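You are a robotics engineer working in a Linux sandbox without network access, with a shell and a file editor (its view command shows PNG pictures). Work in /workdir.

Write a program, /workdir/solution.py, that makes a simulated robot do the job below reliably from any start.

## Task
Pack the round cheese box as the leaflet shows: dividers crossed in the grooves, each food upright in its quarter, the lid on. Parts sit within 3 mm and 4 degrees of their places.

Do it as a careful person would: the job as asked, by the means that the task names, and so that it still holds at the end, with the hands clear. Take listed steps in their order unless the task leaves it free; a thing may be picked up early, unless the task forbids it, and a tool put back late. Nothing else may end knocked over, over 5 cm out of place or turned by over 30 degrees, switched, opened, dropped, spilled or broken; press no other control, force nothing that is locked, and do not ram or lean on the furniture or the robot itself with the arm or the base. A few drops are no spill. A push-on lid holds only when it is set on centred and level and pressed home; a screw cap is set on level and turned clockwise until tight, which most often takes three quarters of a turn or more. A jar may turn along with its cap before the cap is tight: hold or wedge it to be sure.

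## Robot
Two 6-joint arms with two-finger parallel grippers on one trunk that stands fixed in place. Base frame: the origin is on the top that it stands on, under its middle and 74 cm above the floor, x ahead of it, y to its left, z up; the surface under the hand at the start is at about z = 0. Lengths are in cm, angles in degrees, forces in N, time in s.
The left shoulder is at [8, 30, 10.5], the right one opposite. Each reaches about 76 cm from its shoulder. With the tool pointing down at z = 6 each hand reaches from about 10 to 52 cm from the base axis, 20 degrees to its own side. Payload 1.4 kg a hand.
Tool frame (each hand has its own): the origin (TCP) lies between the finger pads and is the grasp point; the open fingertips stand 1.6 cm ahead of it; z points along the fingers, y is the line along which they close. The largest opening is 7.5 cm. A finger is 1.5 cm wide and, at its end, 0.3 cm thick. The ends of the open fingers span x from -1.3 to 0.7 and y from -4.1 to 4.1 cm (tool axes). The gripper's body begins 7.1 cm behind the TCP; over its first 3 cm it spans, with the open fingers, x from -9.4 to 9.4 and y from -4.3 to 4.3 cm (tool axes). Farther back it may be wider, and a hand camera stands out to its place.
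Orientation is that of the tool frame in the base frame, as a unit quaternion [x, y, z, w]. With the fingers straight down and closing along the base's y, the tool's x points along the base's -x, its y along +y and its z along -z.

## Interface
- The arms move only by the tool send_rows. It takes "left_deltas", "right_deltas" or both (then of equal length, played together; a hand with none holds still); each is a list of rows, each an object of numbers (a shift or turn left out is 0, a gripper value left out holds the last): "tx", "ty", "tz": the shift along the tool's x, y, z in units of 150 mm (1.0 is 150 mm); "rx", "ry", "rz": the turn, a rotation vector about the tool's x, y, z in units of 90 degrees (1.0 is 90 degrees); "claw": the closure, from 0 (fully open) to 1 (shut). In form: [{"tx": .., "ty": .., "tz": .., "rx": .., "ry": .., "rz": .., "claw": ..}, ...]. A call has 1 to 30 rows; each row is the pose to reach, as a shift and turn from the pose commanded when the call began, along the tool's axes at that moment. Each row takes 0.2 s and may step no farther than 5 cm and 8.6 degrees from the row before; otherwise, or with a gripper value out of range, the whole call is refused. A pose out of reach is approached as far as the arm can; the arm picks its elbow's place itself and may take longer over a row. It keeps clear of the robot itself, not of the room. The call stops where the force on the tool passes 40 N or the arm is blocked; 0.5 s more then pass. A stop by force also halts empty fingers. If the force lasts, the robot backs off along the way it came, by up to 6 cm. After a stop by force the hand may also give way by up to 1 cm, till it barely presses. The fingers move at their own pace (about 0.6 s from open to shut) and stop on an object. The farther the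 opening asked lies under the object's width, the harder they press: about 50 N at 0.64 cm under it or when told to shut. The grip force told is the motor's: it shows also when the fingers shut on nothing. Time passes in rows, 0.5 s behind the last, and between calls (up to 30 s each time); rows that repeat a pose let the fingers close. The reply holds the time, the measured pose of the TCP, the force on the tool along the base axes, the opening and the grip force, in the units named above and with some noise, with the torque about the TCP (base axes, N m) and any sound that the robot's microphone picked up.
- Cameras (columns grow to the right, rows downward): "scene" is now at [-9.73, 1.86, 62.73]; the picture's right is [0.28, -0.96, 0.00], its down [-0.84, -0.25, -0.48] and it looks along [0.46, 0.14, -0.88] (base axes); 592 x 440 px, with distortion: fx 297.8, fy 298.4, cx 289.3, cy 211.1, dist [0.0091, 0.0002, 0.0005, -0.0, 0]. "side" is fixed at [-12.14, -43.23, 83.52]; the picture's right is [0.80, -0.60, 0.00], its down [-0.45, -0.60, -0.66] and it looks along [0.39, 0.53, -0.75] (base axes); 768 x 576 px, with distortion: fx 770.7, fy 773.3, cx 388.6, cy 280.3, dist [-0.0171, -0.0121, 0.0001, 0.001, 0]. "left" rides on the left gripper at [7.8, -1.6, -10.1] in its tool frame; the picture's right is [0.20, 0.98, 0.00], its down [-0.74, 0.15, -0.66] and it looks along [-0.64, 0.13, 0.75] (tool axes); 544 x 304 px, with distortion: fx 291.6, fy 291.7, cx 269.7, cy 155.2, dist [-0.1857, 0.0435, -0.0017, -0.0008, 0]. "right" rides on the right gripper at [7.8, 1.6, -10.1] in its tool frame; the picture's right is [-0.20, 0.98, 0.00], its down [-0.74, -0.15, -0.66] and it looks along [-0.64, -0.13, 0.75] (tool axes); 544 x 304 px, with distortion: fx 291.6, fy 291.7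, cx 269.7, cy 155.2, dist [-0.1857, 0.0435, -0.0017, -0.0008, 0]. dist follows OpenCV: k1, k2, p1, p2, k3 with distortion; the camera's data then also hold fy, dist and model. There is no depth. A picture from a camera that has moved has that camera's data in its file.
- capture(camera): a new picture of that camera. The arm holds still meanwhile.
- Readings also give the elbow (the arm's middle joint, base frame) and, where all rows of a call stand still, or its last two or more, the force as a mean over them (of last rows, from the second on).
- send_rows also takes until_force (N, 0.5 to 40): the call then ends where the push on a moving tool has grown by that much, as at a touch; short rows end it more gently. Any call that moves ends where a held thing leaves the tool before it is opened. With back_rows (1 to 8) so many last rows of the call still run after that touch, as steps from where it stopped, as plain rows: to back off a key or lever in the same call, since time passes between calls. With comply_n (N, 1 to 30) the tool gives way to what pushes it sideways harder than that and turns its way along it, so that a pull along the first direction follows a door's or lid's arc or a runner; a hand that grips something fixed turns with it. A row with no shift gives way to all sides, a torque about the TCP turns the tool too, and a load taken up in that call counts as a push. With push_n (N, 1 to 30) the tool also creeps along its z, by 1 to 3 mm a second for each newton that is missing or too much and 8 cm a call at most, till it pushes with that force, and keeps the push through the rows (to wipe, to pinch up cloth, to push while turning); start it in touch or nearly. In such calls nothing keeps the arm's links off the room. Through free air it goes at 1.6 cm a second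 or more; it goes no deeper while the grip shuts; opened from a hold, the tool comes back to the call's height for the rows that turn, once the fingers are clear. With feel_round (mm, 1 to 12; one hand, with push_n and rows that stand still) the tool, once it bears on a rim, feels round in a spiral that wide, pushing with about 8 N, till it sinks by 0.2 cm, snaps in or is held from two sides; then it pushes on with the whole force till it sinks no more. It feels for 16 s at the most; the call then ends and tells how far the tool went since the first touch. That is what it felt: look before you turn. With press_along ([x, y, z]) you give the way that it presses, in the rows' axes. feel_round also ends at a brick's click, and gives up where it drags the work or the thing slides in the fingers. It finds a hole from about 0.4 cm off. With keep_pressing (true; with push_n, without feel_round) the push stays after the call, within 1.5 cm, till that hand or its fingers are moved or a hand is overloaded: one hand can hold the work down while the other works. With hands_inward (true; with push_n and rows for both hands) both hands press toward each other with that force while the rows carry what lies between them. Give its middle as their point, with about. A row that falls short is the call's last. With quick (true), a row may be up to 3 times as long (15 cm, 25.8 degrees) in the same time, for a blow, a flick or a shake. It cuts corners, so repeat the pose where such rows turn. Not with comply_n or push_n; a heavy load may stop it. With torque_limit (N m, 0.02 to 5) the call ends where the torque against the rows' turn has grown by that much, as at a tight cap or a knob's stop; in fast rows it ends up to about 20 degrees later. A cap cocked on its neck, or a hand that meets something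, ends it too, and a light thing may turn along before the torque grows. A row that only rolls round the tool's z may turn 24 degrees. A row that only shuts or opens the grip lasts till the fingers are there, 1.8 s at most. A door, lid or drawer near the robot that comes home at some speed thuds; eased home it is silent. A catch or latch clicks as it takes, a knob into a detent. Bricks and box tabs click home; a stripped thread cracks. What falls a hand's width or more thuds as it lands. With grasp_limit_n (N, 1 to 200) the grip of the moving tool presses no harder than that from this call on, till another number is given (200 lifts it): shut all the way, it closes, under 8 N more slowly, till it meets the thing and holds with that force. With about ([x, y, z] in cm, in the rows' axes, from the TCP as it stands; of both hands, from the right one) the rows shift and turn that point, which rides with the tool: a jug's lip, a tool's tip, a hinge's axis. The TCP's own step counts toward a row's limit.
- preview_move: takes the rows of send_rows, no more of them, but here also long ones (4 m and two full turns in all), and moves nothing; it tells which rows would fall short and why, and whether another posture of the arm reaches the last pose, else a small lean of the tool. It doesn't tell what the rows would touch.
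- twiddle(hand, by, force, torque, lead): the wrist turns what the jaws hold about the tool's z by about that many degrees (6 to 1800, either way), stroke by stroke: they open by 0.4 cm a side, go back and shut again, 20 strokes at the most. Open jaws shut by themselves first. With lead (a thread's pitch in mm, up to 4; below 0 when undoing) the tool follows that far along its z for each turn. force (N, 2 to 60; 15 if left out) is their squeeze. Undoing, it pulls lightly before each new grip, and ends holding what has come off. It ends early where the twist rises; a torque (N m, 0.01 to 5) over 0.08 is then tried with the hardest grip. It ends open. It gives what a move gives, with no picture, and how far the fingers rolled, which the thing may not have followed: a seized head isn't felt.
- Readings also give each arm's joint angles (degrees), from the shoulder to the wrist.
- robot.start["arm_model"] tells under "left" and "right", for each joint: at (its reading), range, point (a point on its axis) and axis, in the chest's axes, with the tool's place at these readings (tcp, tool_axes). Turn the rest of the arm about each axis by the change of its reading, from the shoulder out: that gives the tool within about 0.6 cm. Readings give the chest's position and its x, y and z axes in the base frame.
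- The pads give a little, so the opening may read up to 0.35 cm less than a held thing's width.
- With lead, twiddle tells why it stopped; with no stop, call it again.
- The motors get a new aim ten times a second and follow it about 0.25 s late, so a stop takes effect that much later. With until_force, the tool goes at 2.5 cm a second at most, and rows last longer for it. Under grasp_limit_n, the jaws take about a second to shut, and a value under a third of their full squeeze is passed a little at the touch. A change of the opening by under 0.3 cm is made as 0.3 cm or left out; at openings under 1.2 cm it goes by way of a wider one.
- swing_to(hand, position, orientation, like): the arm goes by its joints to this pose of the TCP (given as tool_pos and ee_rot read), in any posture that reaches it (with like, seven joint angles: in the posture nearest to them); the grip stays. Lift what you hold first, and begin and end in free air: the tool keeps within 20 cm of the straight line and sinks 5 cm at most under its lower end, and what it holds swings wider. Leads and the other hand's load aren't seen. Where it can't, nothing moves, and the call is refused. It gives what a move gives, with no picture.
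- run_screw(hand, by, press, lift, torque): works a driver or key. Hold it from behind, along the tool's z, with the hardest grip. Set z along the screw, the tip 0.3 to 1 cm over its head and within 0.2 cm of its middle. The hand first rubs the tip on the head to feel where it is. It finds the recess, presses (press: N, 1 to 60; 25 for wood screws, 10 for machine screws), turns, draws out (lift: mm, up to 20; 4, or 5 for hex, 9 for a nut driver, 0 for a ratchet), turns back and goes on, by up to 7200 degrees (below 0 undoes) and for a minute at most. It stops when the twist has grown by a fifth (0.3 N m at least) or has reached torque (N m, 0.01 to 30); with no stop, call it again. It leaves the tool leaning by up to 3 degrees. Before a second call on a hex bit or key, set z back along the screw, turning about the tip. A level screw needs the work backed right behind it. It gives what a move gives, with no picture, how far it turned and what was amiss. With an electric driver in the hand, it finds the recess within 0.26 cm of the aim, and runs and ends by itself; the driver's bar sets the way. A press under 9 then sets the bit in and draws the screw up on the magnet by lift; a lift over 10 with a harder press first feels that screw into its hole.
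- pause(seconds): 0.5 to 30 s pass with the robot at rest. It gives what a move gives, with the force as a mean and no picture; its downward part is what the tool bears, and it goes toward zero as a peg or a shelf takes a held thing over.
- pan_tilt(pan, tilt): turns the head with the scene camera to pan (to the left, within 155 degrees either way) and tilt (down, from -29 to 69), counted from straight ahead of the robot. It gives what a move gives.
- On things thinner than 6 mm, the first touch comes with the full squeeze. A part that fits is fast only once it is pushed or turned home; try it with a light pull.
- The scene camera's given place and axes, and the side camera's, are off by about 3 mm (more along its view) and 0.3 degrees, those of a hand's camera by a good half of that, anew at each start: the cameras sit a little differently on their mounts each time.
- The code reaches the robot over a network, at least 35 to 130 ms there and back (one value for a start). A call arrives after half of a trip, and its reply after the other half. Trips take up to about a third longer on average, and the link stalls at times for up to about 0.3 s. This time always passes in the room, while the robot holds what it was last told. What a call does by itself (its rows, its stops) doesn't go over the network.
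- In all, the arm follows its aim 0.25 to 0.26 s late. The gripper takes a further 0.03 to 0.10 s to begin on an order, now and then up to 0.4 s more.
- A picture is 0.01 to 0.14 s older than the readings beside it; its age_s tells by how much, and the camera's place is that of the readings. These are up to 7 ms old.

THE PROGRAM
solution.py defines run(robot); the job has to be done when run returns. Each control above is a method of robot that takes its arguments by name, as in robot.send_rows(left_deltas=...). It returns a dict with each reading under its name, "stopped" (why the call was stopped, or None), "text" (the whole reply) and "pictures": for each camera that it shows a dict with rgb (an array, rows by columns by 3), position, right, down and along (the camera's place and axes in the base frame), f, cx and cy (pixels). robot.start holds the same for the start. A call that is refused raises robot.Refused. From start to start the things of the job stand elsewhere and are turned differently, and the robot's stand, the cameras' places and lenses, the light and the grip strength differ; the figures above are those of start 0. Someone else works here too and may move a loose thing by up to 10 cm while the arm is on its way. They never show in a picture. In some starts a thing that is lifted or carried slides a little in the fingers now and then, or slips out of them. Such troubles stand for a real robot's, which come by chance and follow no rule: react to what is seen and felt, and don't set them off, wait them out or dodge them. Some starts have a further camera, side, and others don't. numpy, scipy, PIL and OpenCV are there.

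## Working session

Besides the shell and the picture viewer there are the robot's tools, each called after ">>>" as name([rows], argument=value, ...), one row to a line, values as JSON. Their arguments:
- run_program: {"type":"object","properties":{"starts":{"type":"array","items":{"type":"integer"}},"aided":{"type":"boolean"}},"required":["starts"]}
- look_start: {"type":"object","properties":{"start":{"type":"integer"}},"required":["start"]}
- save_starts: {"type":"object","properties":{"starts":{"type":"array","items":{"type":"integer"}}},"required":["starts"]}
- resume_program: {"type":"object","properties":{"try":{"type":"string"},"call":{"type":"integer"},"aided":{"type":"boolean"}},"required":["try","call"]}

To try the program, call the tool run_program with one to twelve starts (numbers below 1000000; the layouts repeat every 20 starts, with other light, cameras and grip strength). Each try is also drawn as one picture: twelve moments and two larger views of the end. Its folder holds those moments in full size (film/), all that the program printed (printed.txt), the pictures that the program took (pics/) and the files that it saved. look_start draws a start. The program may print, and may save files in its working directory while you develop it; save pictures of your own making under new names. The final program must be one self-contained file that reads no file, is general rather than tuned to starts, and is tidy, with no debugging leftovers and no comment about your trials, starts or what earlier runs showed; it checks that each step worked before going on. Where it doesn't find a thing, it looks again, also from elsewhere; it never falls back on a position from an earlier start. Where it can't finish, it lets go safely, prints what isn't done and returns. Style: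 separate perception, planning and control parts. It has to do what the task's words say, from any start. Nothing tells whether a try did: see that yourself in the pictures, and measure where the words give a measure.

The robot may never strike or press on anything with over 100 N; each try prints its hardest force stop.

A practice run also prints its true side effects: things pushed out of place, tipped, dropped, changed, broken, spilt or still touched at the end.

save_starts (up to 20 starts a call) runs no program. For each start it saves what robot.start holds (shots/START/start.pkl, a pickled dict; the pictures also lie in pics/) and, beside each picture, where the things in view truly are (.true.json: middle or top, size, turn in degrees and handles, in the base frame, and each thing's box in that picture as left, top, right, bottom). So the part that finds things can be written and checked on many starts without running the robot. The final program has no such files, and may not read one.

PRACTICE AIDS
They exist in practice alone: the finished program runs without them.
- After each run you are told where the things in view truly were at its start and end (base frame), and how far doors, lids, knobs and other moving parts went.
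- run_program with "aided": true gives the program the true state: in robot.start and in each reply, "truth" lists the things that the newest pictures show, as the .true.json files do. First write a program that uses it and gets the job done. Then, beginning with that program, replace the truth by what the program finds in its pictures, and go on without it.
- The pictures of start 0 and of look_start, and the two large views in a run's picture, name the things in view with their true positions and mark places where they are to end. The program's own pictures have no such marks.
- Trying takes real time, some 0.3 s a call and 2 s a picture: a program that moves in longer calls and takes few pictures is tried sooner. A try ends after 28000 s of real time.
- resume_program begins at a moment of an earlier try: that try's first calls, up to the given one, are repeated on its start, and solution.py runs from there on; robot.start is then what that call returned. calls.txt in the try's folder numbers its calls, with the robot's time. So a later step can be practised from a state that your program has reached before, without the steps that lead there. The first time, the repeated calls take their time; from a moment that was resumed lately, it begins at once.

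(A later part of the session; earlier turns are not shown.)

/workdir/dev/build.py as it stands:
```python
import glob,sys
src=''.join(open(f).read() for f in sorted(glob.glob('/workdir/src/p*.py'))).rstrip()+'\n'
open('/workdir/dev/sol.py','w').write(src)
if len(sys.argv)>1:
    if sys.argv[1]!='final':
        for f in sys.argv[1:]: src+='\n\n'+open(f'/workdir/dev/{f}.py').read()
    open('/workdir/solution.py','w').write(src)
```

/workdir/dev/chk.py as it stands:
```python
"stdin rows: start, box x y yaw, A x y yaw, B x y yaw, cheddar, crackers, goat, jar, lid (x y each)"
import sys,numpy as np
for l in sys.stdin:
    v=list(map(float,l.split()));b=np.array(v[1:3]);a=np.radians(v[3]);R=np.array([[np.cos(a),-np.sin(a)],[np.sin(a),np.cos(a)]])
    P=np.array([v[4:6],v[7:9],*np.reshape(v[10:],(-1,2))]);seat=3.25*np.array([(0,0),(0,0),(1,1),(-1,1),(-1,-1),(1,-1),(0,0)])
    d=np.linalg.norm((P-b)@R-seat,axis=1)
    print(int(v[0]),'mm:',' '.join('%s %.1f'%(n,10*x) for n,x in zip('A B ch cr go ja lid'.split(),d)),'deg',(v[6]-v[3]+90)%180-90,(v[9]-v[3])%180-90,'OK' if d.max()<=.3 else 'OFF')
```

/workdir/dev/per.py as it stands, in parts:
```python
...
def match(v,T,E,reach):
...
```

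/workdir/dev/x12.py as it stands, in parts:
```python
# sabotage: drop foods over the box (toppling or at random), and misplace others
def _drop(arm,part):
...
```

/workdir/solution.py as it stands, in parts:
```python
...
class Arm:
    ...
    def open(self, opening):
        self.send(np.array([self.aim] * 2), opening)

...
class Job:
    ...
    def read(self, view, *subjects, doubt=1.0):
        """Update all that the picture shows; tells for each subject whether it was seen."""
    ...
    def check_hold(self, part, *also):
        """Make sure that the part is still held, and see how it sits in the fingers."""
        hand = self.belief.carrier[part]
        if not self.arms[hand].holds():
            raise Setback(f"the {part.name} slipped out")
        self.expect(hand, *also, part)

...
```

>>> run_program(starts=[282,283,284,285,286,287,288,289,290,291,292,294])

```text
start 282: the program ran to its end; ended at 486 s after 225 calls; force stops 0; side effects: none; picture: runs/041_start282/film.png
truly, at the start (base frame, cm): round cheese box middle [27.7, 15.6, 2.8], turned -87.0 degrees; notched divider middle [35.5, -12.6, 2.6], turned -89.0 degrees; notched divider middle [40.0, -12.5, 2.6], turned -89.0 degrees; waxed cheddar truckle middle [19.4, -17.8, 2.3], turned -89.0 degrees; cracker stack middle [19.3, -7.8, 2.5], turned -89.0 degrees; herb goat cheese middle [28.1, -17.7, 2.2], turned -89.0 degrees; fig chutney jar middle [28.0, -7.7, 2.6], turned -89.0 degrees; round box lid middle [28.6, 40.5, 2.4], turned -93.0 degrees; lid tray middle [28.6, 40.5, 0.6], turned -93.0 degrees; picnic cheese box leaflet middle [54.8, 13.1, 13.3], turned -91.0 degrees; picnic tray middle [28.8, -12.6, 1.0], turned -89.0 degrees
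truly, at the end (base frame, cm): round cheese box middle [27.7, 15.6, 2.8], turned -87.0 degrees; notched divider middle [27.8, 15.6, 2.7], turned -87.0 degrees; notched divider middle [27.8, 15.6, 2.7], turned 3.0 degrees; waxed cheddar truckle middle [31.2, 12.5, 2.4], turned -5.0 degrees; cracker stack middle [30.8, 18.9, 2.6], turned 32.0 degrees; herb goat cheese middle [24.3, 18.5, 2.3], turned -35.0 degrees; fig chutney jar middle [24.7, 12.2, 2.7], turned -85.0 degrees; round box lid middle [27.7, 15.7, 6.4], turned -151.0 degrees; green napkin middle [17.9, 84.6, 2.0], its own corners [[8.5, 80.9, 0.1], [13.8, 91.7, 0.1], [15.7, 88.2, 2.9], [27.3, 74.1, 0.1]], 25% lying open; picnic tray middle [28.8, -12.6, 1.0], turned -89.0 degrees
A 0.00/-0.00/0.0 B 0.00/-0.00/0.0 ch 0.04/0.01/0.0 cr 0.08/0.00/0.0 go 0.04/-0.00/0.0 ja 0.12/0.00/0.0 li 0.24/-0.04/0.3 t486 cpu79 pics86 calls225

start 283: the program ran to its end; ended at 524 s after 242 calls; force stops 0; side effects: none; picture: runs/041_start283/film.png
truly, at the start (base frame, cm): round cheese box middle [30.7, 10.2, 2.8], turned -94.0 degrees; notched divider middle [39.7, -17.1, 2.6], turned -91.0 degrees; notched divider middle [44.2, -17.2, 2.6], turned -91.0 degrees; waxed cheddar truckle middle [23.4, -21.8, 2.3], turned -91.0 degrees; cracker stack middle [23.6, -11.8, 2.5], turned -91.0 degrees; herb goat cheese middle [32.1, -22.0, 2.2], turned -91.0 degrees; fig chutney jar middle [32.3, -12.0, 2.6], turned -91.0 degrees; round box lid middle [33.1, 34.8, 2.4], turned -88.0 degrees; lid tray middle [33.1, 34.8, 0.6], turned -88.0 degrees; picnic tray middle [33.0, -17.0, 1.0], turned -91.0 degrees; picnic cheese box leaflet middle [59.8, 11.6, 13.3], turned -90.0 degrees
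truly, at the end (base frame, cm): round cheese box middle [32.4, 5.4, 2.8], turned -94.0 degrees; notched divider middle [32.5, 5.4, 2.7], turned -94.0 degrees; notched divider middle [32.5, 5.4, 2.7], turned 176.0 degrees; waxed cheddar truckle middle [35.5, 1.8, 2.4], turned -60.0 degrees; cracker stack middle [36.0, 8.3, 2.6], turned -96.0 degrees; herb goat cheese middle [29.5, 8.7, 2.3], turned -29.0 degrees; fig chutney jar middle [29.0, 2.5, 2.7], turned -86.0 degrees; round box lid middle [32.6, 5.4, 6.4], turned -139.0 degrees; picnic tray middle [33.0, -17.0, 1.0], turned -91.0 degrees; green napkin middle [22.9, 79.6, 2.0], its own corners [[13.5, 75.9, 0.1], [18.8, 86.7, 0.1], [20.7, 83.2, 2.9], [32.3, 69.1, 0.1]], 25% lying open
Setback: the box has been moved
A 0.00/0.00/0.0 B 0.00/0.00/0.0 ch 0.11/0.00/0.0 cr 0.07/0.01/0.0 go 0.03/0.00/0.0 ja 0.12/0.01/0.0 li 0.09/0.02/0.4 t524 cpu82 pics90 calls242

start 284: the program ran to its end; ended at 653 s after 286 calls; force stops 0; side effects: none; picture: runs/041_start284/film.png
truly, at the start (base frame, cm): round cheese box middle [27.4, 16.6, 2.8], turned -97.0 degrees; notched divider middle [34.2, -12.2, 2.6], turned -93.0 degrees; notched divider middle [38.7, -12.4, 2.6], turned -93.0 degrees; waxed cheddar truckle middle [17.7, -16.4, 2.3], turned -93.0 degrees; cracker stack middle [18.2, -6.5, 2.5], turned -93.0 degrees; herb goat cheese middle [26.4, -16.9, 2.2], turned -93.0 degrees; fig chutney jar middle [26.9, -6.9, 2.6], turned -93.0 degrees; round box lid middle [28.0, 41.8, 2.4], turned -89.0 degrees; lid tray middle [28.0, 41.8, 0.6], turned -89.0 degrees; picnic cheese box leaflet middle [55.9, 14.3, 13.3], turned -92.0 degrees; picnic tray middle [27.5, -11.9, 1.0],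 turned -93.0 degrees
truly, at the end (base frame, cm): round cheese box middle [27.6, 16.5, 2.8], turned -97.0 degrees; notched divider middle [27.7, 16.4, 2.7], turned -97.0 degrees; notched divider middle [27.7, 16.4, 2.7], turned -7.0 degrees; waxed cheddar truckle middle [30.4, 12.9, 2.4], turned -58.0 degrees; cracker stack middle [31.2, 19.1, 2.6], turned 10.0 degrees; herb goat cheese middle [25.0, 20.2, 2.3], turned -81.0 degrees; fig chutney jar middle [24.0, 13.6, 2.7], turned -98.0 degrees; round box lid middle [27.6, 16.4, 6.4], turned -150.0 degrees; green napkin middle [17.9, 84.6, 2.0], its own corners [[8.5, 80.9, 0.1], [13.8, 91.7, 0.1], [15.7, 88.2, 2.9], [27.3, 74.1, 0.1]], 25% lying open; picnic tray middle [27.5, -11.9, 1.0], turned -93.0 degrees; lid tray middle [28.0, 41.8, 0.6], turned -89.0 degrees
Setback: the left hand was stopped: stopped in row 3 (left hand): the held thing left the tool; the commanded pose is now the measured one
Setback: the left hand was stopped: stopped in row 1 (left hand): the held thing left the tool; the commanded pose is now the measured one
A 0.00/-0.00/0.0 B 0.00/0.00/0.0 ch 0.09/0.00/0.0 cr 0.13/0.00/0.0 go 0.08/0.00/0.0 ja 0.29/0.01/0.0 ja 0.11/0.01/0.0 li 0.15/0.01/0.3 t653 cpu114 pics103 calls286

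start 285: the program ran to its end; ended at 515 s after 237 calls; force stops 0; side effects: none; picture: runs/041_start285/film.png
truly, at the start (base frame, cm): round cheese box middle [33.3, 9.4, 2.8], turned -100.0 degrees; notched divider middle [40.2, -14.5, 2.6], turned -85.0 degrees; notched divider middle [44.6, -14.1, 2.6], turned -85.0 degrees; waxed cheddar truckle middle [24.4, -20.8, 2.3], turned -85.0 degrees; cracker stack middle [23.6, -10.8, 2.5], turned -85.0 degrees; herb goat cheese middle [33.1, -20.1, 2.2], turned -85.0 degrees; fig chutney jar middle [32.3, -10.1, 2.6], turned -85.0 degrees; round box lid middle [33.3, 36.2, 2.4], turned -95.0 degrees; lid tray middle [33.3, 36.2, 0.6], turned -95.0 degrees; picnic tray middle [33.5, -15.0, 1.0], turned -85.0 degrees; picnic cheese box leaflet middle [61.9, 10.2, 13.3], turned -91.0 degrees
truly, at the end (base frame, cm): round cheese box middle [33.4, 9.4, 2.8], turned -100.0 degrees; notched divider middle [33.4, 9.5, 2.7], turned -100.0 degrees; notched divider middle [33.5, 9.4, 2.7], turned 170.0 degrees; waxed cheddar truckle middle [36.1, 5.7, 2.4], turned -85.0 degrees; cracker stack middle [37.2, 12.1, 2.6], turned 14.0 degrees; herb goat cheese middle [30.9, 13.1, 2.3], turned -31.0 degrees; fig chutney jar middle [29.6, 6.9, 2.7], turned -89.0 degrees; round box lid middle [33.5, 9.3, 6.4], turned -142.0 degrees; green napkin middle [22.9, 79.6, 2.0], its own corners [[13.5, 75.9, 0.1], [18.8, 86.7, 0.1], [20.7, 83.2, 2.9], [32.3, 69.1, 0.1]], 25% lying open; picnic tray middle [33.5, -15.0, 1.0], turned -85.0 degrees
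A 0.00/-0.00/0.0 B 0.00/0.00/0.0 ch 0.05/0.01/0.0 cr 0.05/0.01/0.0 go 0.05/0.01/0.0 ja 0.04/0.00/0.0 li 0.05/0.04/0.5 t514 cpu79 pics86 calls237

start 286: the program ran to its end; ended at 493 s after 226 calls; force stops 0; side effects: none; picture: runs/041_start286/film.png
truly, at the start (base frame, cm): round cheese box middle [30.4, 9.6, 2.8], turned -90.0 degrees; notched divider middle [39.9, -16.2, 2.6], turned -90.0 degrees; notched divider middle [44.4, -16.2, 2.6], turned -90.0 degrees; waxed cheddar truckle middle [23.7, -21.4, 2.3], turned -90.0 degrees; cracker stack middle [23.6, -11.4, 2.5], turned -90.0 degrees; herb goat cheese middle [32.4, -21.3, 2.2], turned -90.0 degrees; fig chutney jar middle [32.3, -11.3, 2.6], turned -90.0 degrees; round box lid middle [33.1, 34.3, 2.4], turned -84.0 degrees; lid tray middle [33.1, 34.3, 0.6], turned -84.0 degrees; picnic tray middle [33.2, -16.3, 1.0], turned -90.0 degrees; picnic cheese box leaflet middle [60.6, 10.1, 13.3], turned -93.0 degrees
truly, at the end (base frame, cm): round cheese box middle [30.4, 9.8, 2.8], turned -89.0 degrees; notched divider middle [30.4, 9.8, 2.7], turned -89.0 degrees; notched divider middle [30.5, 9.7, 2.7], turned -179.0 degrees; waxed cheddar truckle middle [33.8, 6.6, 2.4], turned -83.0 degrees; cracker stack middle [33.6, 13.1, 2.6], turned 23.0 degrees; herb goat cheese middle [27.2, 13.0, 2.3], turned -17.0 degrees; fig chutney jar middle [27.3, 6.6, 2.7], turned -79.0 degrees; round box lid middle [30.4, 9.7, 6.4], turned -135.0 degrees; picnic tray middle [33.1, -16.3, 1.0], turned -90.0 degrees; green napkin middle [22.9, 79.6, 2.0], its own corners [[13.5, 75.9, 0.1], [18.8, 86.7, 0.1], [20.7, 83.2, 2.9], [32.3, 69.1, 0.1]], 25% lying open
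A 0.00/-0.00/0.0 B 0.00/-0.00/0.0 ch 0.14/0.01/0.0 cr 0.04/0.00/0.0 go 0.09/0.00/0.0 ja 0.15/0.01/0.0 li 0.15/0.05/0.4 t493 cpu80 pics86 calls226

start 287: the program ran to its end; ended at 423 s after 220 calls; force stops 0; side effects: none; picture: runs/041_start287/film.png
truly, at the start (base frame, cm): round cheese box middle [27.7, 30.7, 2.8], turned -101.0 degrees; notched divider middle [34.2, 6.4, 2.6], turned -92.0 degrees; notched divider middle [38.7, 6.3, 2.6], turned -92.0 degrees; waxed cheddar truckle middle [17.9, 1.9, 2.3], turned -92.0 degrees; cracker stack middle [18.1, 11.9, 2.5], turned -92.0 degrees; herb goat cheese middle [26.5, 1.6, 2.2], turned -92.0 degrees; fig chutney jar middle [26.8, 11.6, 2.6], turned -92.0 degrees; round box lid middle [29.0, 54.7, 2.4], turned -86.0 degrees; picnic cheese box leaflet middle [54.7, 27.9, 13.3], turned -91.0 degrees; picnic tray middle [27.5, 6.6, 1.0], turned -92.0 degrees; lid tray middle [29.0, 54.7, 0.6], turned -86.0 degrees
truly, at the end (base frame, cm): round cheese box middle [27.7, 30.7, 2.8], turned -101.0 degrees; notched divider middle [27.8, 30.7, 2.7], turned 79.0 degrees; notched divider middle [27.8, 30.7, 2.7], turned -11.0 degrees; waxed cheddar truckle middle [30.4, 26.9, 2.4], turned -78.0 degrees; cracker stack middle [31.6, 33.3, 2.6], turned 1.0 degrees; herb goat cheese middle [25.2, 34.4, 2.3], turned -94.0 degrees; fig chutney jar middle [24.1, 28.1, 2.7], turned -18.0 degrees; round box lid middle [27.8, 30.7, 6.4], turned -127.0 degrees; lid tray middle [29.0, 54.7, 0.6], turned -86.0 degrees; green napkin middle [17.9, 99.6, 2.0], its own corners [[8.5, 95.9, 0.1], [13.8, 106.7, 0.1], [15.7, 103.2, 2.9], [27.3, 89.1, 0.1]], 25% lying open
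A 0.00/0.00/0.0 B 0.00/0.00/0.0 ch 0.04/0.00/0.0 cr 0.04/0.01/0.0 go 0.13/0.00/0.0 ja 0.16/0.00/0.0 li 0.08/-0.05/0.2 t423 cpu76 pics87 calls220

start 288: the program ran to its end; ended at 557 s after 252 calls; force stops 0; side effects: none; picture: runs/041_start288/film.png
truly, at the start (base frame, cm): round cheese box middle [30.8, 10.0, 2.8], turned -81.0 degrees; notched divider middle [39.5, -17.8, 2.6], turned -92.0 degrees; notched divider middle [44.0, -18.0, 2.6], turned -92.0 degrees; waxed cheddar truckle middle [23.1, -22.1, 2.3], turned -92.0 degrees; cracker stack middle [23.5, -12.1, 2.5], turned -92.0 degrees; herb goat cheese middle [31.8, -22.5, 2.2], turned -92.0 degrees; fig chutney jar middle [32.2, -12.5, 2.6], turned -92.0 degrees; round box lid middle [33.3, 36.3, 2.4], turned -100.0 degrees; lid tray middle [33.3, 36.3, 0.6], turned -100.0 degrees; picnic tray middle [32.8, -17.5, 1.0], turned -92.0 degrees; picnic cheese box leaflet middle [60.4, 10.6, 13.3], turned -87.0 degrees
truly, at the end (base frame, cm): round cheese box middle [30.8, 10.0, 2.8], turned -80.0 degrees; notched divider middle [30.8, 10.1, 2.7], turned -80.0 degrees; notched divider middle [30.9, 10.0, 2.7], turned -170.0 degrees; waxed cheddar truckle middle [34.5, 7.5, 2.4], turned -69.0 degrees; cracker stack middle [33.5, 13.8, 2.6], turned 28.0 degrees; herb goat cheese middle [27.0, 12.7, 2.3], turned 174.0 degrees; fig chutney jar middle [28.2, 6.4, 2.7], turned -73.0 degrees; round box lid middle [30.7, 10.1, 6.4], turned -144.0 degrees; picnic tray middle [32.8, -17.5, 1.0], turned -92.0 degrees; green napkin middle [22.9, 79.6, 2.0], its own corners [[13.5, 75.9, 0.1], [18.8, 86.7, 0.1], [20.7, 83.2, 2.9], [32.3, 69.1, 0.1]], 25% lying open
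Setback: the right hand was stopped: stopped in row 9 (right hand): the held thing left the tool; the commanded pose is now the measured one
A 0.00/0.00/0.0 B 0.00/0.00/0.0 ch 0.09/0.00/0.0 cr 0.04/0.00/0.0 go 0.14/0.01/0.0 ja 0.09/0.00/0.0 li 0.31/0.09/0.3 t556 cpu97 pics96 calls252

start 289: the program ran to its end; ended at 470 s after 231 calls; force stops 0; side effects: none; picture: runs/041_start289/film.png
truly, at the start (base frame, cm): round cheese box middle [31.6, 11.7, 2.8], turned -99.0 degrees; notched divider middle [40.0, -18.6, 2.6], turned -99.0 degrees; notched divider middle [44.5, -19.2, 2.6], turned -99.0 degrees; waxed cheddar truckle middle [23.3, -21.1, 2.3], turned -99.0 degrees; cracker stack middle [24.7, -11.2, 2.5], turned -99.0 degrees; herb goat cheese middle [31.9, -22.4, 2.2], turned -99.0 degrees; fig chutney jar middle [33.3, -12.5, 2.6], turned -99.0 degrees; round box lid middle [33.9, 35.0, 2.4], turned -89.0 degrees; lid tray middle [33.9, 35.0, 0.6], turned -89.0 degrees; picnic tray middle [33.4, -17.6, 1.0], turned -99.0 degrees; picnic cheese box leaflet middle [59.1, 10.0, 13.3], turned -90.0 degrees
truly, at the end (base frame, cm): round cheese box middle [31.7, 11.8, 2.8], turned -99.0 degrees; notched divider middle [31.7, 11.8, 2.7], turned -99.0 degrees; notched divider middle [31.8, 11.7, 2.7], turned 171.0 degrees; waxed cheddar truckle middle [34.4, 8.1, 2.4], turned -102.0 degrees; cracker stack middle [35.4, 14.3, 2.6], turned 3.0 degrees; herb goat cheese middle [29.0, 15.5, 2.3], turned -40.0 degrees; fig chutney jar middle [28.0, 9.1, 2.7], turned -90.0 degrees; round box lid middle [31.7, 11.7, 6.4], turned -136.0 degrees; picnic tray middle [33.4, -17.6, 1.0], turned -99.0 degrees; green napkin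 middle [22.9, 79.6, 2.0], its own corners [[13.5, 75.9, 0.1], [18.8, 86.7, 0.1], [20.7, 83.2, 2.9], [32.3, 69.1, 0.1]], 25% lying open
A 0.00/-0.00/0.0 B 0.00/-0.00/0.0 ch 0.11/0.01/0.0 cr 0.11/0.01/0.0 go 0.08/0.00/0.0 ja 0.08/0.01/0.0 li 0.10/-0.02/0.4 t470 cpu77 pics86 calls231

start 290: the program ran to its end; ended at 511 s after 231 calls; force stops 0; side effects: none; picture: runs/041_start290/film.png
truly, at the start (base frame, cm): round cheese box middle [30.4, 10.7, 2.8], turned -68.0 degrees; notched divider middle [39.8, -17.1, 2.6], turned -97.0 degrees; notched divider middle [44.2, -17.7, 2.6], turned -97.0 degrees; waxed cheddar truckle middle [23.1, -20.1, 2.3], turned -97.0 degrees; cracker stack middle [24.3, -10.2, 2.5], turned -97.0 degrees; herb goat cheese middle [31.7, -21.2, 2.2], turned -97.0 degrees; fig chutney jar middle [32.9, -11.3, 2.6], turned -97.0 degrees; round box lid middle [34.3, 36.8, 2.4], turned -93.0 degrees; lid tray middle [34.3, 36.8, 0.6], turned -93.0 degrees; picnic tray middle [33.1, -16.3, 1.0], turned -97.0 degrees; picnic cheese box leaflet middle [60.9, 9.7, 13.3], turned -88.0 degrees
truly, at the end (base frame, cm): round cheese box middle [30.4, 10.7, 2.8], turned -68.0 degrees; notched divider middle [30.5, 10.8, 2.7], turned -68.0 degrees; notched divider middle [30.5, 10.8, 2.7], turned -158.0 degrees; waxed cheddar truckle middle [34.6, 8.9, 2.4], turned -73.0 degrees; cracker stack middle [32.3, 15.0, 2.6], turned -148.0 degrees; herb goat cheese middle [26.3, 12.5, 2.3], turned -11.0 degrees; fig chutney jar middle [28.6, 6.6, 2.7], turned -67.0 degrees; round box lid middle [30.4, 10.8, 6.4], turned -146.0 degrees; picnic tray middle [33.1, -16.3, 1.0], turned -97.0 degrees; green napkin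 middle [22.9, 79.6, 2.0], its own corners [[13.5, 75.9, 0.1], [18.8, 86.7, 0.1], [20.7, 83.2, 2.9], [32.3, 69.1, 0.1]], 25% lying open
A 0.00/-0.00/0.0 B 0.00/-0.00/0.0 ch 0.06/-0.00/0.0 cr 0.00/0.01/0.0 go 0.06/0.00/0.0 ja 0.08/0.00/0.0 li 0.16/0.01/0.3 t511 cpu79 pics86 calls231

start 291: the program ran to its end; ended at 480 s after 230 calls; force stops 0; side effects: none; picture: runs/041_start291/film.png
truly, at the start (base frame, cm): round cheese box middle [27.5, 17.1, 2.8], turned -94.0 degrees; notched divider middle [35.0, -10.9, 2.6], turned -88.0 degrees; notched divider middle [39.5, -10.7, 2.6], turned -88.0 degrees; waxed cheddar truckle middle [19.0, -16.6, 2.3], turned -88.0 degrees; cracker stack middle [18.6, -6.6, 2.5], turned -88.0 degrees; herb goat cheese middle [27.7, -16.2, 2.2], turned -88.0 degrees; fig chutney jar middle [27.3, -6.2, 2.6], turned -88.0 degrees; round box lid middle [28.0, 39.9, 2.4], turned -87.0 degrees; lid tray middle [28.0, 39.9, 0.6], turned -87.0 degrees; picnic cheese box leaflet middle [55.3, 16.1, 13.3], turned -86.0 degrees; picnic tray middle [28.3, -11.2, 1.0], turned -88.0 degrees
truly, at the end (base frame, cm): round cheese box middle [27.6, 17.1, 2.8], turned -94.0 degrees; notched divider middle [27.6, 17.1, 2.7], turned -94.0 degrees; notched divider middle [27.6, 17.1, 2.7], turned -4.0 degrees; waxed cheddar truckle middle [30.5, 13.7, 2.4], turned -60.0 degrees; cracker stack middle [31.0, 20.1, 2.6], turned 22.0 degrees; herb goat cheese middle [24.6, 20.4, 2.3], turned -44.0 degrees; fig chutney jar middle [24.1, 14.2, 2.7], turned -95.0 degrees; round box lid middle [27.7, 17.1, 6.4], turned -144.0 degrees; green napkin middle [17.9, 84.6, 2.0], its own corners [[8.5, 80.9, 0.1],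 [13.8, 91.7, 0.1], [15.7, 88.2, 2.9], [27.3, 74.1, 0.1]], 25% lying open; picnic tray middle [28.3, -11.2, 1.0], turned -88.0 degrees
A 0.00/0.00/0.0 B 0.00/0.00/0.0 ch 0.12/0.00/0.0 cr 0.05/0.00/0.0 go 0.04/0.00/0.0 ja 0.10/0.00/0.0 li 0.12/-0.01/0.5 t479 cpu80 pics86 calls230

start 292: the program ran to its end; ended at 413 s after 210 calls; force stops 0; side effects: none; picture: runs/041_start292/film.png
truly, at the start (base frame, cm): round cheese box middle [23.2, 29.5, 2.8], turned -85.0 degrees; notched divider middle [31.0, 2.9, 2.6], turned -88.0 degrees; notched divider middle [35.5, 3.1, 2.6], turned -88.0 degrees; waxed cheddar truckle middle [15.0, -2.7, 2.3], turned -88.0 degrees; cracker stack middle [14.6, 7.3, 2.5], turned -88.0 degrees; herb goat cheese middle [23.7, -2.4, 2.2], turned -88.0 degrees; fig chutney jar middle [23.3, 7.6, 2.6], turned -88.0 degrees; round box lid middle [23.1, 56.5, 2.4], turned -84.0 degrees; picnic cheese box leaflet middle [49.1, 30.0, 13.3], turned -90.0 degrees; picnic tray middle [24.3, 2.7, 1.0], turned -88.0 degrees; lid tray middle [23.1, 56.5, 0.6], turned -84.0 degrees
truly, at the end (base frame, cm): round cheese box middle [23.2, 29.5, 2.8], turned -85.0 degrees; notched divider middle [23.2, 29.5, 2.7], turned -85.0 degrees; notched divider middle [23.2, 29.5, 2.7], turned 5.0 degrees; waxed cheddar truckle middle [26.6, 26.6, 2.4], turned -55.0 degrees; cracker stack middle [26.1, 33.0, 2.6], turned 35.0 degrees; herb goat cheese middle [19.7, 32.4, 2.3], turned -67.0 degrees; fig chutney jar middle [20.3, 26.0, 2.7], turned 14.0 degrees; round box lid middle [23.2, 29.6, 6.4], turned -122.0 degrees; lid tray middle [23.1, 56.5, 0.6], turned -84.0 degrees; green napkin middle [12.9, 99.6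, 2.0], its own corners [[3.5, 95.9, 0.1], [8.8, 106.7, 0.1], [10.7, 103.2, 2.9], [22.3, 89.1, 0.1]], 25% lying open; picnic tray middle [24.3, 2.7, 1.0], turned -88.0 degrees
A 0.00/0.00/0.0 B 0.00/-0.00/0.0 ch 0.12/0.00/0.0 cr 0.01/0.00/0.0 go 0.04/0.00/0.0 ja 0.12/0.00/0.0 li 0.13/0.04/0.1 t413 cpu76 pics87 calls210

start 294: the program ran to its end; ended at 505 s after 244 calls; force stops 0; side effects: none; picture: runs/041_start294/film.png
truly, at the start (base frame, cm): round cheese box middle [28.1, 14.9, 2.8], turned -97.0 degrees; notched divider middle [36.8, -10.5, 2.6], turned -90.0 degrees; notched divider middle [41.3, -10.5, 2.6], turned -90.0 degrees; waxed cheddar truckle middle [20.6, -15.5, 2.3], turned -90.0 degrees; cracker stack middle [20.6, -5.5, 2.5], turned -90.0 degrees; herb goat cheese middle [29.3, -15.5, 2.2], turned -90.0 degrees; fig chutney jar middle [29.3, -5.5, 2.6], turned -90.0 degrees; round box lid middle [28.2, 39.8, 2.4], turned -87.0 degrees; lid tray middle [28.2, 39.8, 0.6], turned -87.0 degrees; picnic cheese box leaflet middle [57.0, 13.6, 13.3], turned -88.0 degrees; picnic tray middle [30.1, -10.5, 1.0], turned -90.0 degrees
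truly, at the end (base frame, cm): round cheese box middle [28.2, 14.8, 2.8], turned -97.0 degrees; notched divider middle [28.3, 14.8, 2.7], turned -97.0 degrees; notched divider middle [28.3, 14.8, 2.7], turned -7.0 degrees; waxed cheddar truckle middle [31.0, 11.3, 2.4], turned -67.0 degrees; cracker stack middle [31.8, 17.6, 2.6], turned 14.0 degrees; herb goat cheese middle [25.4, 18.5, 2.3], turned -84.0 degrees; fig chutney jar middle [24.6, 12.0, 2.7], turned -101.0 degrees; round box lid middle [28.2, 14.8, 6.4], turned -147.0 degrees; green napkin middle [17.9, 84.6, 2.0], its own corners [[8.5, 80.9, 0.1], [13.8, 91.7, 0.1], [15.7, 88.2, 2.9], [27.3, 74.1, 0.1]], 25% lying open; picnic tray middle [30.1, -10.5, 1.0], turned -90.0 degrees
A 0.00/0.00/0.0 B 0.00/-0.00/0.0 ch 0.13/0.00/0.0 cr 0.06/0.01/0.0 go 0.07/0.00/0.0 go 0.01/0.00/0.0 ja 0.07/0.00/0.0 li 0.21/-0.01/0.4 t504 cpu89 pics93 calls244
```

```bash
cd /workdir/dev; python chk.py <<'E'
282 27.7 15.6 -87 27.8 15.6 -87 27.8 15.6 3 31.2 12.5 30.8 18.9 24.3 18.5 24.7 12.2 27.7 15.7
283 32.4 5.4 -94 32.5 5.4 -94 32.5 5.4 176 35.5 1.8 36.0 8.3 29.5 8.7 29.0 2.5 32.6 5.4
284 27.6 16.5 -97 27.7 16.4 -97 27.7 16.4 -7 30.4 12.9 31.2 19.1 25.0 20.2 24.0 13.6 27.6 16.4
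285 33.4 9.4 -100 33.4 9.5 -100 33.5 9.4 170 36.1 5.7 37.2 12.1 30.9 13.1 29.6 6.9 33.5 9.3
286 30.4 9.8 -89 30.4 9.8 -89 30.5 9.7 -179 33.8 6.6 33.6 13.1 27.2 13.0 27.3 6.6 30.4 9.7
287 27.7 30.7 -101 27.8 30.7 79 27.8 30.7 -11 30.4 26.9 31.6 33.3 25.2 34.4 24.1 28.1 27.8 30.7
288 30.8 10.0 -80 30.8 10.1 -80 30.9 10.0 -170 34.5 7.5 33.5 13.8 27.0 12.7 28.2 6.4 30.7 10.1
289 31.7 11.8 -99 31.7 11.8 -99 31.8 11.7 171 34.4 8.1 35.4 14.3 29.0 15.5 28.0 9.1 31.7 11.7
290 30.4 10.7 -68 30.5 10.8 -68 30.5 10.8 -158 34.6 8.9 32.3 15.0 26.3 12.5 28.6 6.6 30.4 10.8
291 27.6 17.1 -94 27.6 17.1 -94 27.6 17.1 -4 30.5 13.7 31.0 20.1 24.6 20.4 24.1 14.2 27.7 17.1
292 23.2 29.5 -85 23.2 29.5 -85 23.2 29.5 5 26.6 26.6 26.1 33.0 19.7 32.4 20.3 26.0 23.2 29.6
294 28.2 14.8 -97 28.3 14.8 -97 28.3 14.8 -7 31.0 11.3 31.8 17.6 25.4 18.5 24.6 12.0 28.2 14.8
E
python build.py; cp sol.py ../solution_v65b.py; rm -rf ../src_v65b; cp -r ../src ../src_v65b
for r in 040_start272 040_start276 040_start278 041_start284 041_start288; do echo $r; grep -E "SETBACK|ADOPT|PACKED|> (pass_on|set_aside|examine|shove)|> take" ../runs/$r/dev.txt | cut -c1-150 | grep -A6 -B1 SETBACK; done
```

```text
282 mm: A 1.0 B 1.0 ch 0.9 cr 1.2 go 1.8 ja 0.8 lid 1.0 deg 0.0 0.0 OK
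283 mm: A 1.0 B 1.0 ch 1.6 cr 1.7 go 2.0 ja 1.3 lid 2.0 deg 0.0 0.0 OK
284 mm: A 1.4 B 1.4 ch 0.4 cr 2.3 go 2.4 ja 0.7 lid 1.0 deg 0.0 0.0 OK
285 mm: A 1.0 B 1.0 ch 0.9 cr 0.7 go 1.5 ja 1.4 lid 1.4 deg 0.0 0.0 OK
286 mm: A 0.0 B 1.4 ch 0.9 cr 0.1 go 1.1 ja 1.4 lid 1.0 deg 0.0 0.0 OK
287 mm: A 1.0 B 1.0 ch 1.3 cr 0.9 go 1.3 ja 2.1 lid 1.0 deg 0.0 0.0 OK
288 mm: A 1.0 B 1.0 ch 1.5 cr 0.7 go 0.7 ja 1.7 lid 1.4 deg 0.0 0.0 OK
289 mm: A 0.0 B 1.4 ch 0.2 cr 2.0 go 0.2 ja 0.2 lid 1.0 deg 0.0 0.0 OK
290 mm: A 1.4 B 1.4 ch 0.3 cr 1.3 go 1.3 ja 1.3 lid 1.0 deg 0.0 0.0 OK
291 mm: A 0.0 B 0.0 ch 1.3 cr 0.7 go 1.7 ja 1.2 lid 1.0 deg 0.0 0.0 OK
292 mm: A 0.0 B 0.0 ch 1.3 cr 0.6 go 0.6 ja 0.6 lid 1.0 deg 0.0 0.0 OK
294 mm: A 1.0 B 1.0 ch 1.3 cr 0.4 go 0.8 ja 0.4 lid 0.0 deg 0.0 0.0 OK
040_start272
    > take goat left [-0.95 0.00 3.78]y0.0 p20.0 r0.0  4.854990165906533
      SETBACK the left hand was stopped: stopped in row 10 (left hand): the held thing left the tool; the commanded pose is now the measured one
    ADOPT goat [29.07 5.30 2.75][0.19 0.38 -0.91] est [25.08 4.00 2.79] tilt155.1
    > examine goat
       ADOPT goat [28.87 5.14 2.64][-0.08 -0.38 0.92] est [25.26 3.80 2.68] tilt23.1
    > take goat left [-0.95 0.00 3.78]y0.0 p20.0 r0.0  4.282721845054914
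  PACKED goat [0.02 0.00 0.01] est [-3.24 -3.24 2.29] tilt0.0
    > take jar left [-0.95 0.00 4.50]y0.0 p20.0 r0.0  4.096472745060933
040_start276
   > take lid left [-0.55 0.00 3.62]y0.0 p20.0 r0.0  4.9906369114249935
   SETBACK the left hand was stopped: stopped in row 9 (left hand): the held thing left the tool; the commanded pose is now the measured one
    ADOPT lid [34.18 36.19 2.71][-0.00 0.00 1.00] est [-25.05 5.52 2.74] tilt0.2
   > examine lid
      ADOPT lid [34.14 36.42 2.53][0.01 -0.00 1.00] est [-25.27 5.50 2.57] tilt0.6
   > take lid left [-0.28 0.00 3.70]y0.0 p10.0 r0.0  4.849429087195372
 PACKED lid [0.08 0.05 0.36] est [-0.04 -0.05 6.55] tilt0.4
040_start278
    > take jar left [-0.95 0.00 4.50]y0.0 p20.0 r0.0  4.093566797682361
    SETBACK the left hand was stopped: stopped in row 7 (left hand): the held thing left the tool; the commanded pose is now the measured one
    ADOPT jar [26.61 0.73 2.93][0.20 0.01 0.98] est [20.25 3.39 2.88] tilt11.7
    > examine jar
       ADOPT jar [27.00 0.64 2.55][0.00 0.00 1.00] est [20.24 3.81 2.51] tilt0.1
    > take jar left [-0.95 0.00 4.50]y0.0 p20.0 r0.0  4.095551980164901
  PACKED jar [0.06 0.00 0.01] est [3.19 -3.24 2.65] tilt0.0
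   > take lid left [-0.55 0.00 3.62]y0.0 p20.0 r0.0  4.981914407359901
041_start284
   > set_aside crackers [18.00 -6.57 0.42]y72.6 p-0.0 r180.0
      SETBACK the left hand was stopped: stopped in row 3 (left hand): the held thing left the tool; the commanded pose is now the measured one
   SETBACK the left hand was stopped: stopped in row 1 (left hand): the held thing left the tool; the commanded pose is now the measured one
    ADOPT crackers [18.06 -6.58 2.44][-0.00 -0.00 1.00] est [24.02 -6.37 2.44] tilt0.0
    > examine crackers
       ADOPT crackers [18.02 -6.61 2.44][0.00 -0.00 1.00] est [24.03 -6.44 2.44] tilt0.1
    > take crackers left [0.25 0.00 4.28]y0.0 p20.0 r0.0  4.3108516214908645
  PACKED crackers [0.13 0.00 0.01] est [-3.12 3.23 2.54] tilt0.0
    > take goat left [-0.80 0.00 3.67]y0.0 p30.0 r0.0  4.854574523183255
041_start288
    > take goat right [-1.08 0.00 3.73]y0.0 p25.0 r0.0  4.8425547241561056
      SETBACK the right hand was stopped: stopped in row 9 (right hand): the held thing left the tool; the commanded pose is now the measured one
    ADOPT goat [35.12 -27.45 2.82][0.05 0.26 0.96] est [37.29 -1.96 2.82] tilt15.2
    > examine goat
       ADOPT goat [35.29 -27.55 2.65][-0.02 0.30 0.95] est [37.44 -1.79 2.64] tilt17.5
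    > take goat right [-0.80 0.00 3.67]y0.0 p30.0 r0.0  4.563099140680651
  PACKED goat [0.14 0.01 0.01] est [-3.37 -3.31 2.30] tilt0.0
    > take jar right [-0.95 0.00 4.50]y0.0 p20.0 r0.0  4.07598218957902
```

```bash
cd /workdir/dev; grep -n -B32 -A14 "SETBACK the left hand was stopped: stopped in row 3" ../runs/041_start284/dev.txt | cut -c1-230
```

```text
344- > pack_food crackers
345-  > pack crackers
346-   > pick crackers
347-    > take crackers left [0.12 0.00 4.36]y0.0 p10.0 r0.0  4.302568772383493
348-     > travel [18.04 -6.69 9.08]y-69.9 p10.0 r0.0
349-      #121 t268 l 16 rows  0.0 rd [18.66 -6.32 8.74]y-72.1 p9.3 r-1.7 F [0 1 -1] w 7.48 0.0  
350-     PIC 47 left #122
351-       obs crackers ok n98 q0.93 c0.87 off [-0.05 0.01 0.11] [-0.1 0.0 0.0] est [24.01 -6.44 2.46] tilt0.0
352-     > check_room  
353-     > slide [18.04 -6.69 6.97]y-69.9 p10.0 r-0.0
354-      #123 t270 l 4 rows  0.21333333333333326 rd [18.42 -6.24 6.34]y-72.1 p9.0 r-1.8 F [-3 7 -2] w 5.89 0.0  
355-     PIC 48 left #124
356-       obs crackers ok n98 q0.90 c0.83 off [-0.08 -0.01 0.12] [-0.1 -0.1 0.0] est [24.00 -6.43 2.46] tilt0.0
357-     > settle [18.04 -6.68 6.98]y-69.9 p10.0 r-0.0 0.20000000000000007
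358-       settled [0.05 0.03 -0.12] [-0.1 0.2 0.1]
359-     > slide [18.04 -6.68 4.78]y-69.9 p10.0 r-0.0 0.8
360-      #125 t272 l 6 rows   rd [18.34 -6.38 4.45]y-72.1 p9.2 r-1.8 F [-0 -0 1] w 5.89 0.1  
361-     > settle [18.04 -6.68 4.78]y-69.9 p10.0 r-0.0 0.13
362-      > slide [18.04 -6.68 4.78]y-69.9 p10.0 r-0.0 1.0
363-       #126 t273 l 2 rows   rd [18.46 -6.22 4.25]y-72.0 p9.0 r-2.1 F [0 1 1] w 5.89 0.1  
364-       settled [0.08 0.04 -0.02] [0.2 0.1 0.0]
365-     > close 4.3 6
366-      #127 t276 l 7 rows {'grasp_limit_n': 6} 1.0 rd [18.45 -6.22 4.25]y-72.1 p9.0 r-2.1 F [-2 0 0] w 4.21 6.6  
367-      #128 t277 l 1 rows   rd [18.45 -6.22 4.25]y-72.1 p9.0 r-2.1 F [-1 -1 -0] w 4.21 6.3  
368-   > slide [18.10 -6.64 12.74]y-70.1 p9.9 r-0.2
369-    #129 t280 l 10 rows   rd [18.43 -6.00 12.14]y-72.1 p8.8 r-2.1 F [0 -0 -1] w 4.2 4.3  
370-   PIC 49 left #130
371-     obs crackers ok n91 q0.97 c0.76 off [-0.05 -0.07 -1.69] [-0.1 -0.5 0.0] est [23.82 -6.45 8.76] tilt0.6
372-   > set_aside crackers [18.00 -6.57 0.42]y72.6 p-0.0 r180.0
373-    > carry crackers [18.00 -6.57 0.42]y110.1 p-0.0 r180.0
374-     > travel [18.04 -6.70 14.33]y-69.9 p10.1 r0.0
375-      #131 t286 l 3 rows   rd [18.44 -6.16 13.88]y-72.1 p9.5 r-1.8 F [-1 2 -2] w 2.5 0.1 stopped in row 3 (left hand): the held thing left the tool; the commanded pose is now the measured one 
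376:      SETBACK the left hand was stopped: stopped in row 3 (left hand): the held thing left the tool; the commanded pose is now the measured one
377-> work
378- > withdraw
379- > survey
380-  > travel [-6.36 68.04 15.00]y108.0 p20.0 r0.0
381-   #132 t286 l 26 rows   rd [18.55 -6.14 13.87]y-71.9 p9.5 r-1.8 F [0 -2 0] w 1.91 0.1 stopped in row 1 (left hand): the held thing left the tool; the commanded pose is now the measured one 
382-   SETBACK the left hand was stopped: stopped in row 1 (left hand): the held thing left the tool; the commanded pose is now the measured one
383-> work
384- > withdraw
385- > survey
386-  > travel [-6.36 68.04 15.00]y108.0 p20.0 r0.0
387-   #133 t292 l 27 rows   rd [43.94 44.96 13.87]y22.3 p14.4 r-1.4 F [6 2 2] w 0.0 29.6  
388-   #134 t298 l 26 rows   rd [-4.48 68.09 14.37]y106.0 p19.5 r-1.2 F [-0 2 2] w 0.0 29.4  
389-  PIC 50 scene #135
390-    LOCATE crackers [17.93 -6.48 2.55][-0.08 0.01 1.00] 1.65
```

```bash
cd /workdir/dev; cat > st.py <<'E'
import glob,re
n=0
for f in sorted(glob.glob('/workdir/runs/0[1-4]*/dev.txt')):
    L=open(f).read().split('\n')
    if any('SABOT' in l or 'MISPL' in l for l in L) or '# sabotage' in open(f.replace('dev.txt','solution.py')).read(): continue
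    n+=1;stack=[];last=-99
    for i,l in enumerate(L):
        m=re.match(r'( *)> (\w+) ?(\w*)',l)
        if m: stack=[s for s in stack if s[0]<len(m[1])]+[(len(m[1]),m[2],m[3])]
        if l.strip().startswith('#') and 'held thing left' in l or 'slipped out' in l:
            if i-last>12: print(f[14:26],' '.join(s[1]+(':'+s[2] if s[1]=='pack' else '') for s in stack[1:] if s[1]!='pack_food'),*re.findall(r'\d+ rows|rd \[.*?\]|row \d+',l))
            last=i
print(n)
E
python st.py
```

```text
011_start25/ pack:jar pick slide 8 rows rd [31.32 -9.89 11.77] row 8
012_start42/ survey travel 30 rows rd [24.44 60.00 13.99] row 6
012_start43/ pack:lid pick slide 8 rows rd [32.70 34.53 10.22] row 7
018_start123 pack:jar slide 10 rows rd [31.80 -12.61 12.50] row 9
018_start125 pack:cheddar slide 10 rows rd [23.31 -20.41 12.11] row 8
023_start151 pack:jar slide 10 rows rd [26.38 -6.38 12.97] row 9
024_start174 pack:crackers slide 10 rows rd [21.49 -5.71 12.34] row 9
024_start174 pack:lid slide 10 rows rd [27.67 39.53 9.22] row 6
024_start179 pack:goat slide 10 rows rd [27.61 2.27 12.08] row 9
024_start180 pack:jar slide 10 rows rd [27.43 -7.00 12.15] row 8
028_start186 pack:cheddar slide 10 rows rd [23.22 -21.54 11.92] row 10
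028_start186 pack:lid slide 10 rows rd [32.48 34.37 12.22] row 9
028_start189 pack:goat slide 10 rows rd [31.44 -22.40 10.84] row 8
028_start189 pack:lid slide 10 rows rd [33.38 34.76 9.83] row 7
028_start193 pack:goat slide 10 rows rd [20.88 -11.99 10.36] row 8
031_start225 pack:lid slide 10 rows rd [32.69 36.25 10.20] row 7
031_start227 pack:goat slide 10 rows rd [26.28 3.18 11.82] row 10
033_start234 pack:goat slide 10 rows rd [29.68 -14.70 10.52] row 7
033_start234 pack:jar place_food carry travel 14 rows rd [25.21 9.53 13.35] row 11
036_start253 pack:lid slide 10 rows rd [23.68 46.16 10.65] row 7
040_start272 pack:goat place_food carry travel 19 rows rd [26.73 5.14 13.37] row 10
040_start276 pack:lid slide 10 rows rd [34.62 35.68 12.04] row 9
040_start278 pack:jar slide 10 rows rd [26.21 -0.23 11.62] row 7
041_start284 pack:crackers set_aside carry travel 3 rows rd [18.44 -6.16 13.88] row 3
041_start288 pack:goat place_food carry travel 28 rows rd [33.02 -15.18 14.79] row 9
148
```

```bash
cd /workdir/dev; for f in x*.py; do echo "$f: $(head -1 $f)"; done
```

```text
x1.py: def run(robot):
x10.py: # data: drop each food tilted, record the views of it
x11.py: # sabotage: drop foods (mostly toppling) and the lid
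x12.py: # sabotage: drop foods over the box (toppling or at random), and misplace others
x2.py: def run(robot):
x3.py: def run(robot):
x4.py: def run(robot):
x5.py: import pickle
x6.py: def _drop_all(self):
x7.py: _ch=Job.check_hold
x8.py: _ch=Job.check_hold
x9.py: # sabotage: drop parts at random moments of lifting or carrying
xl.py: import pickle
```

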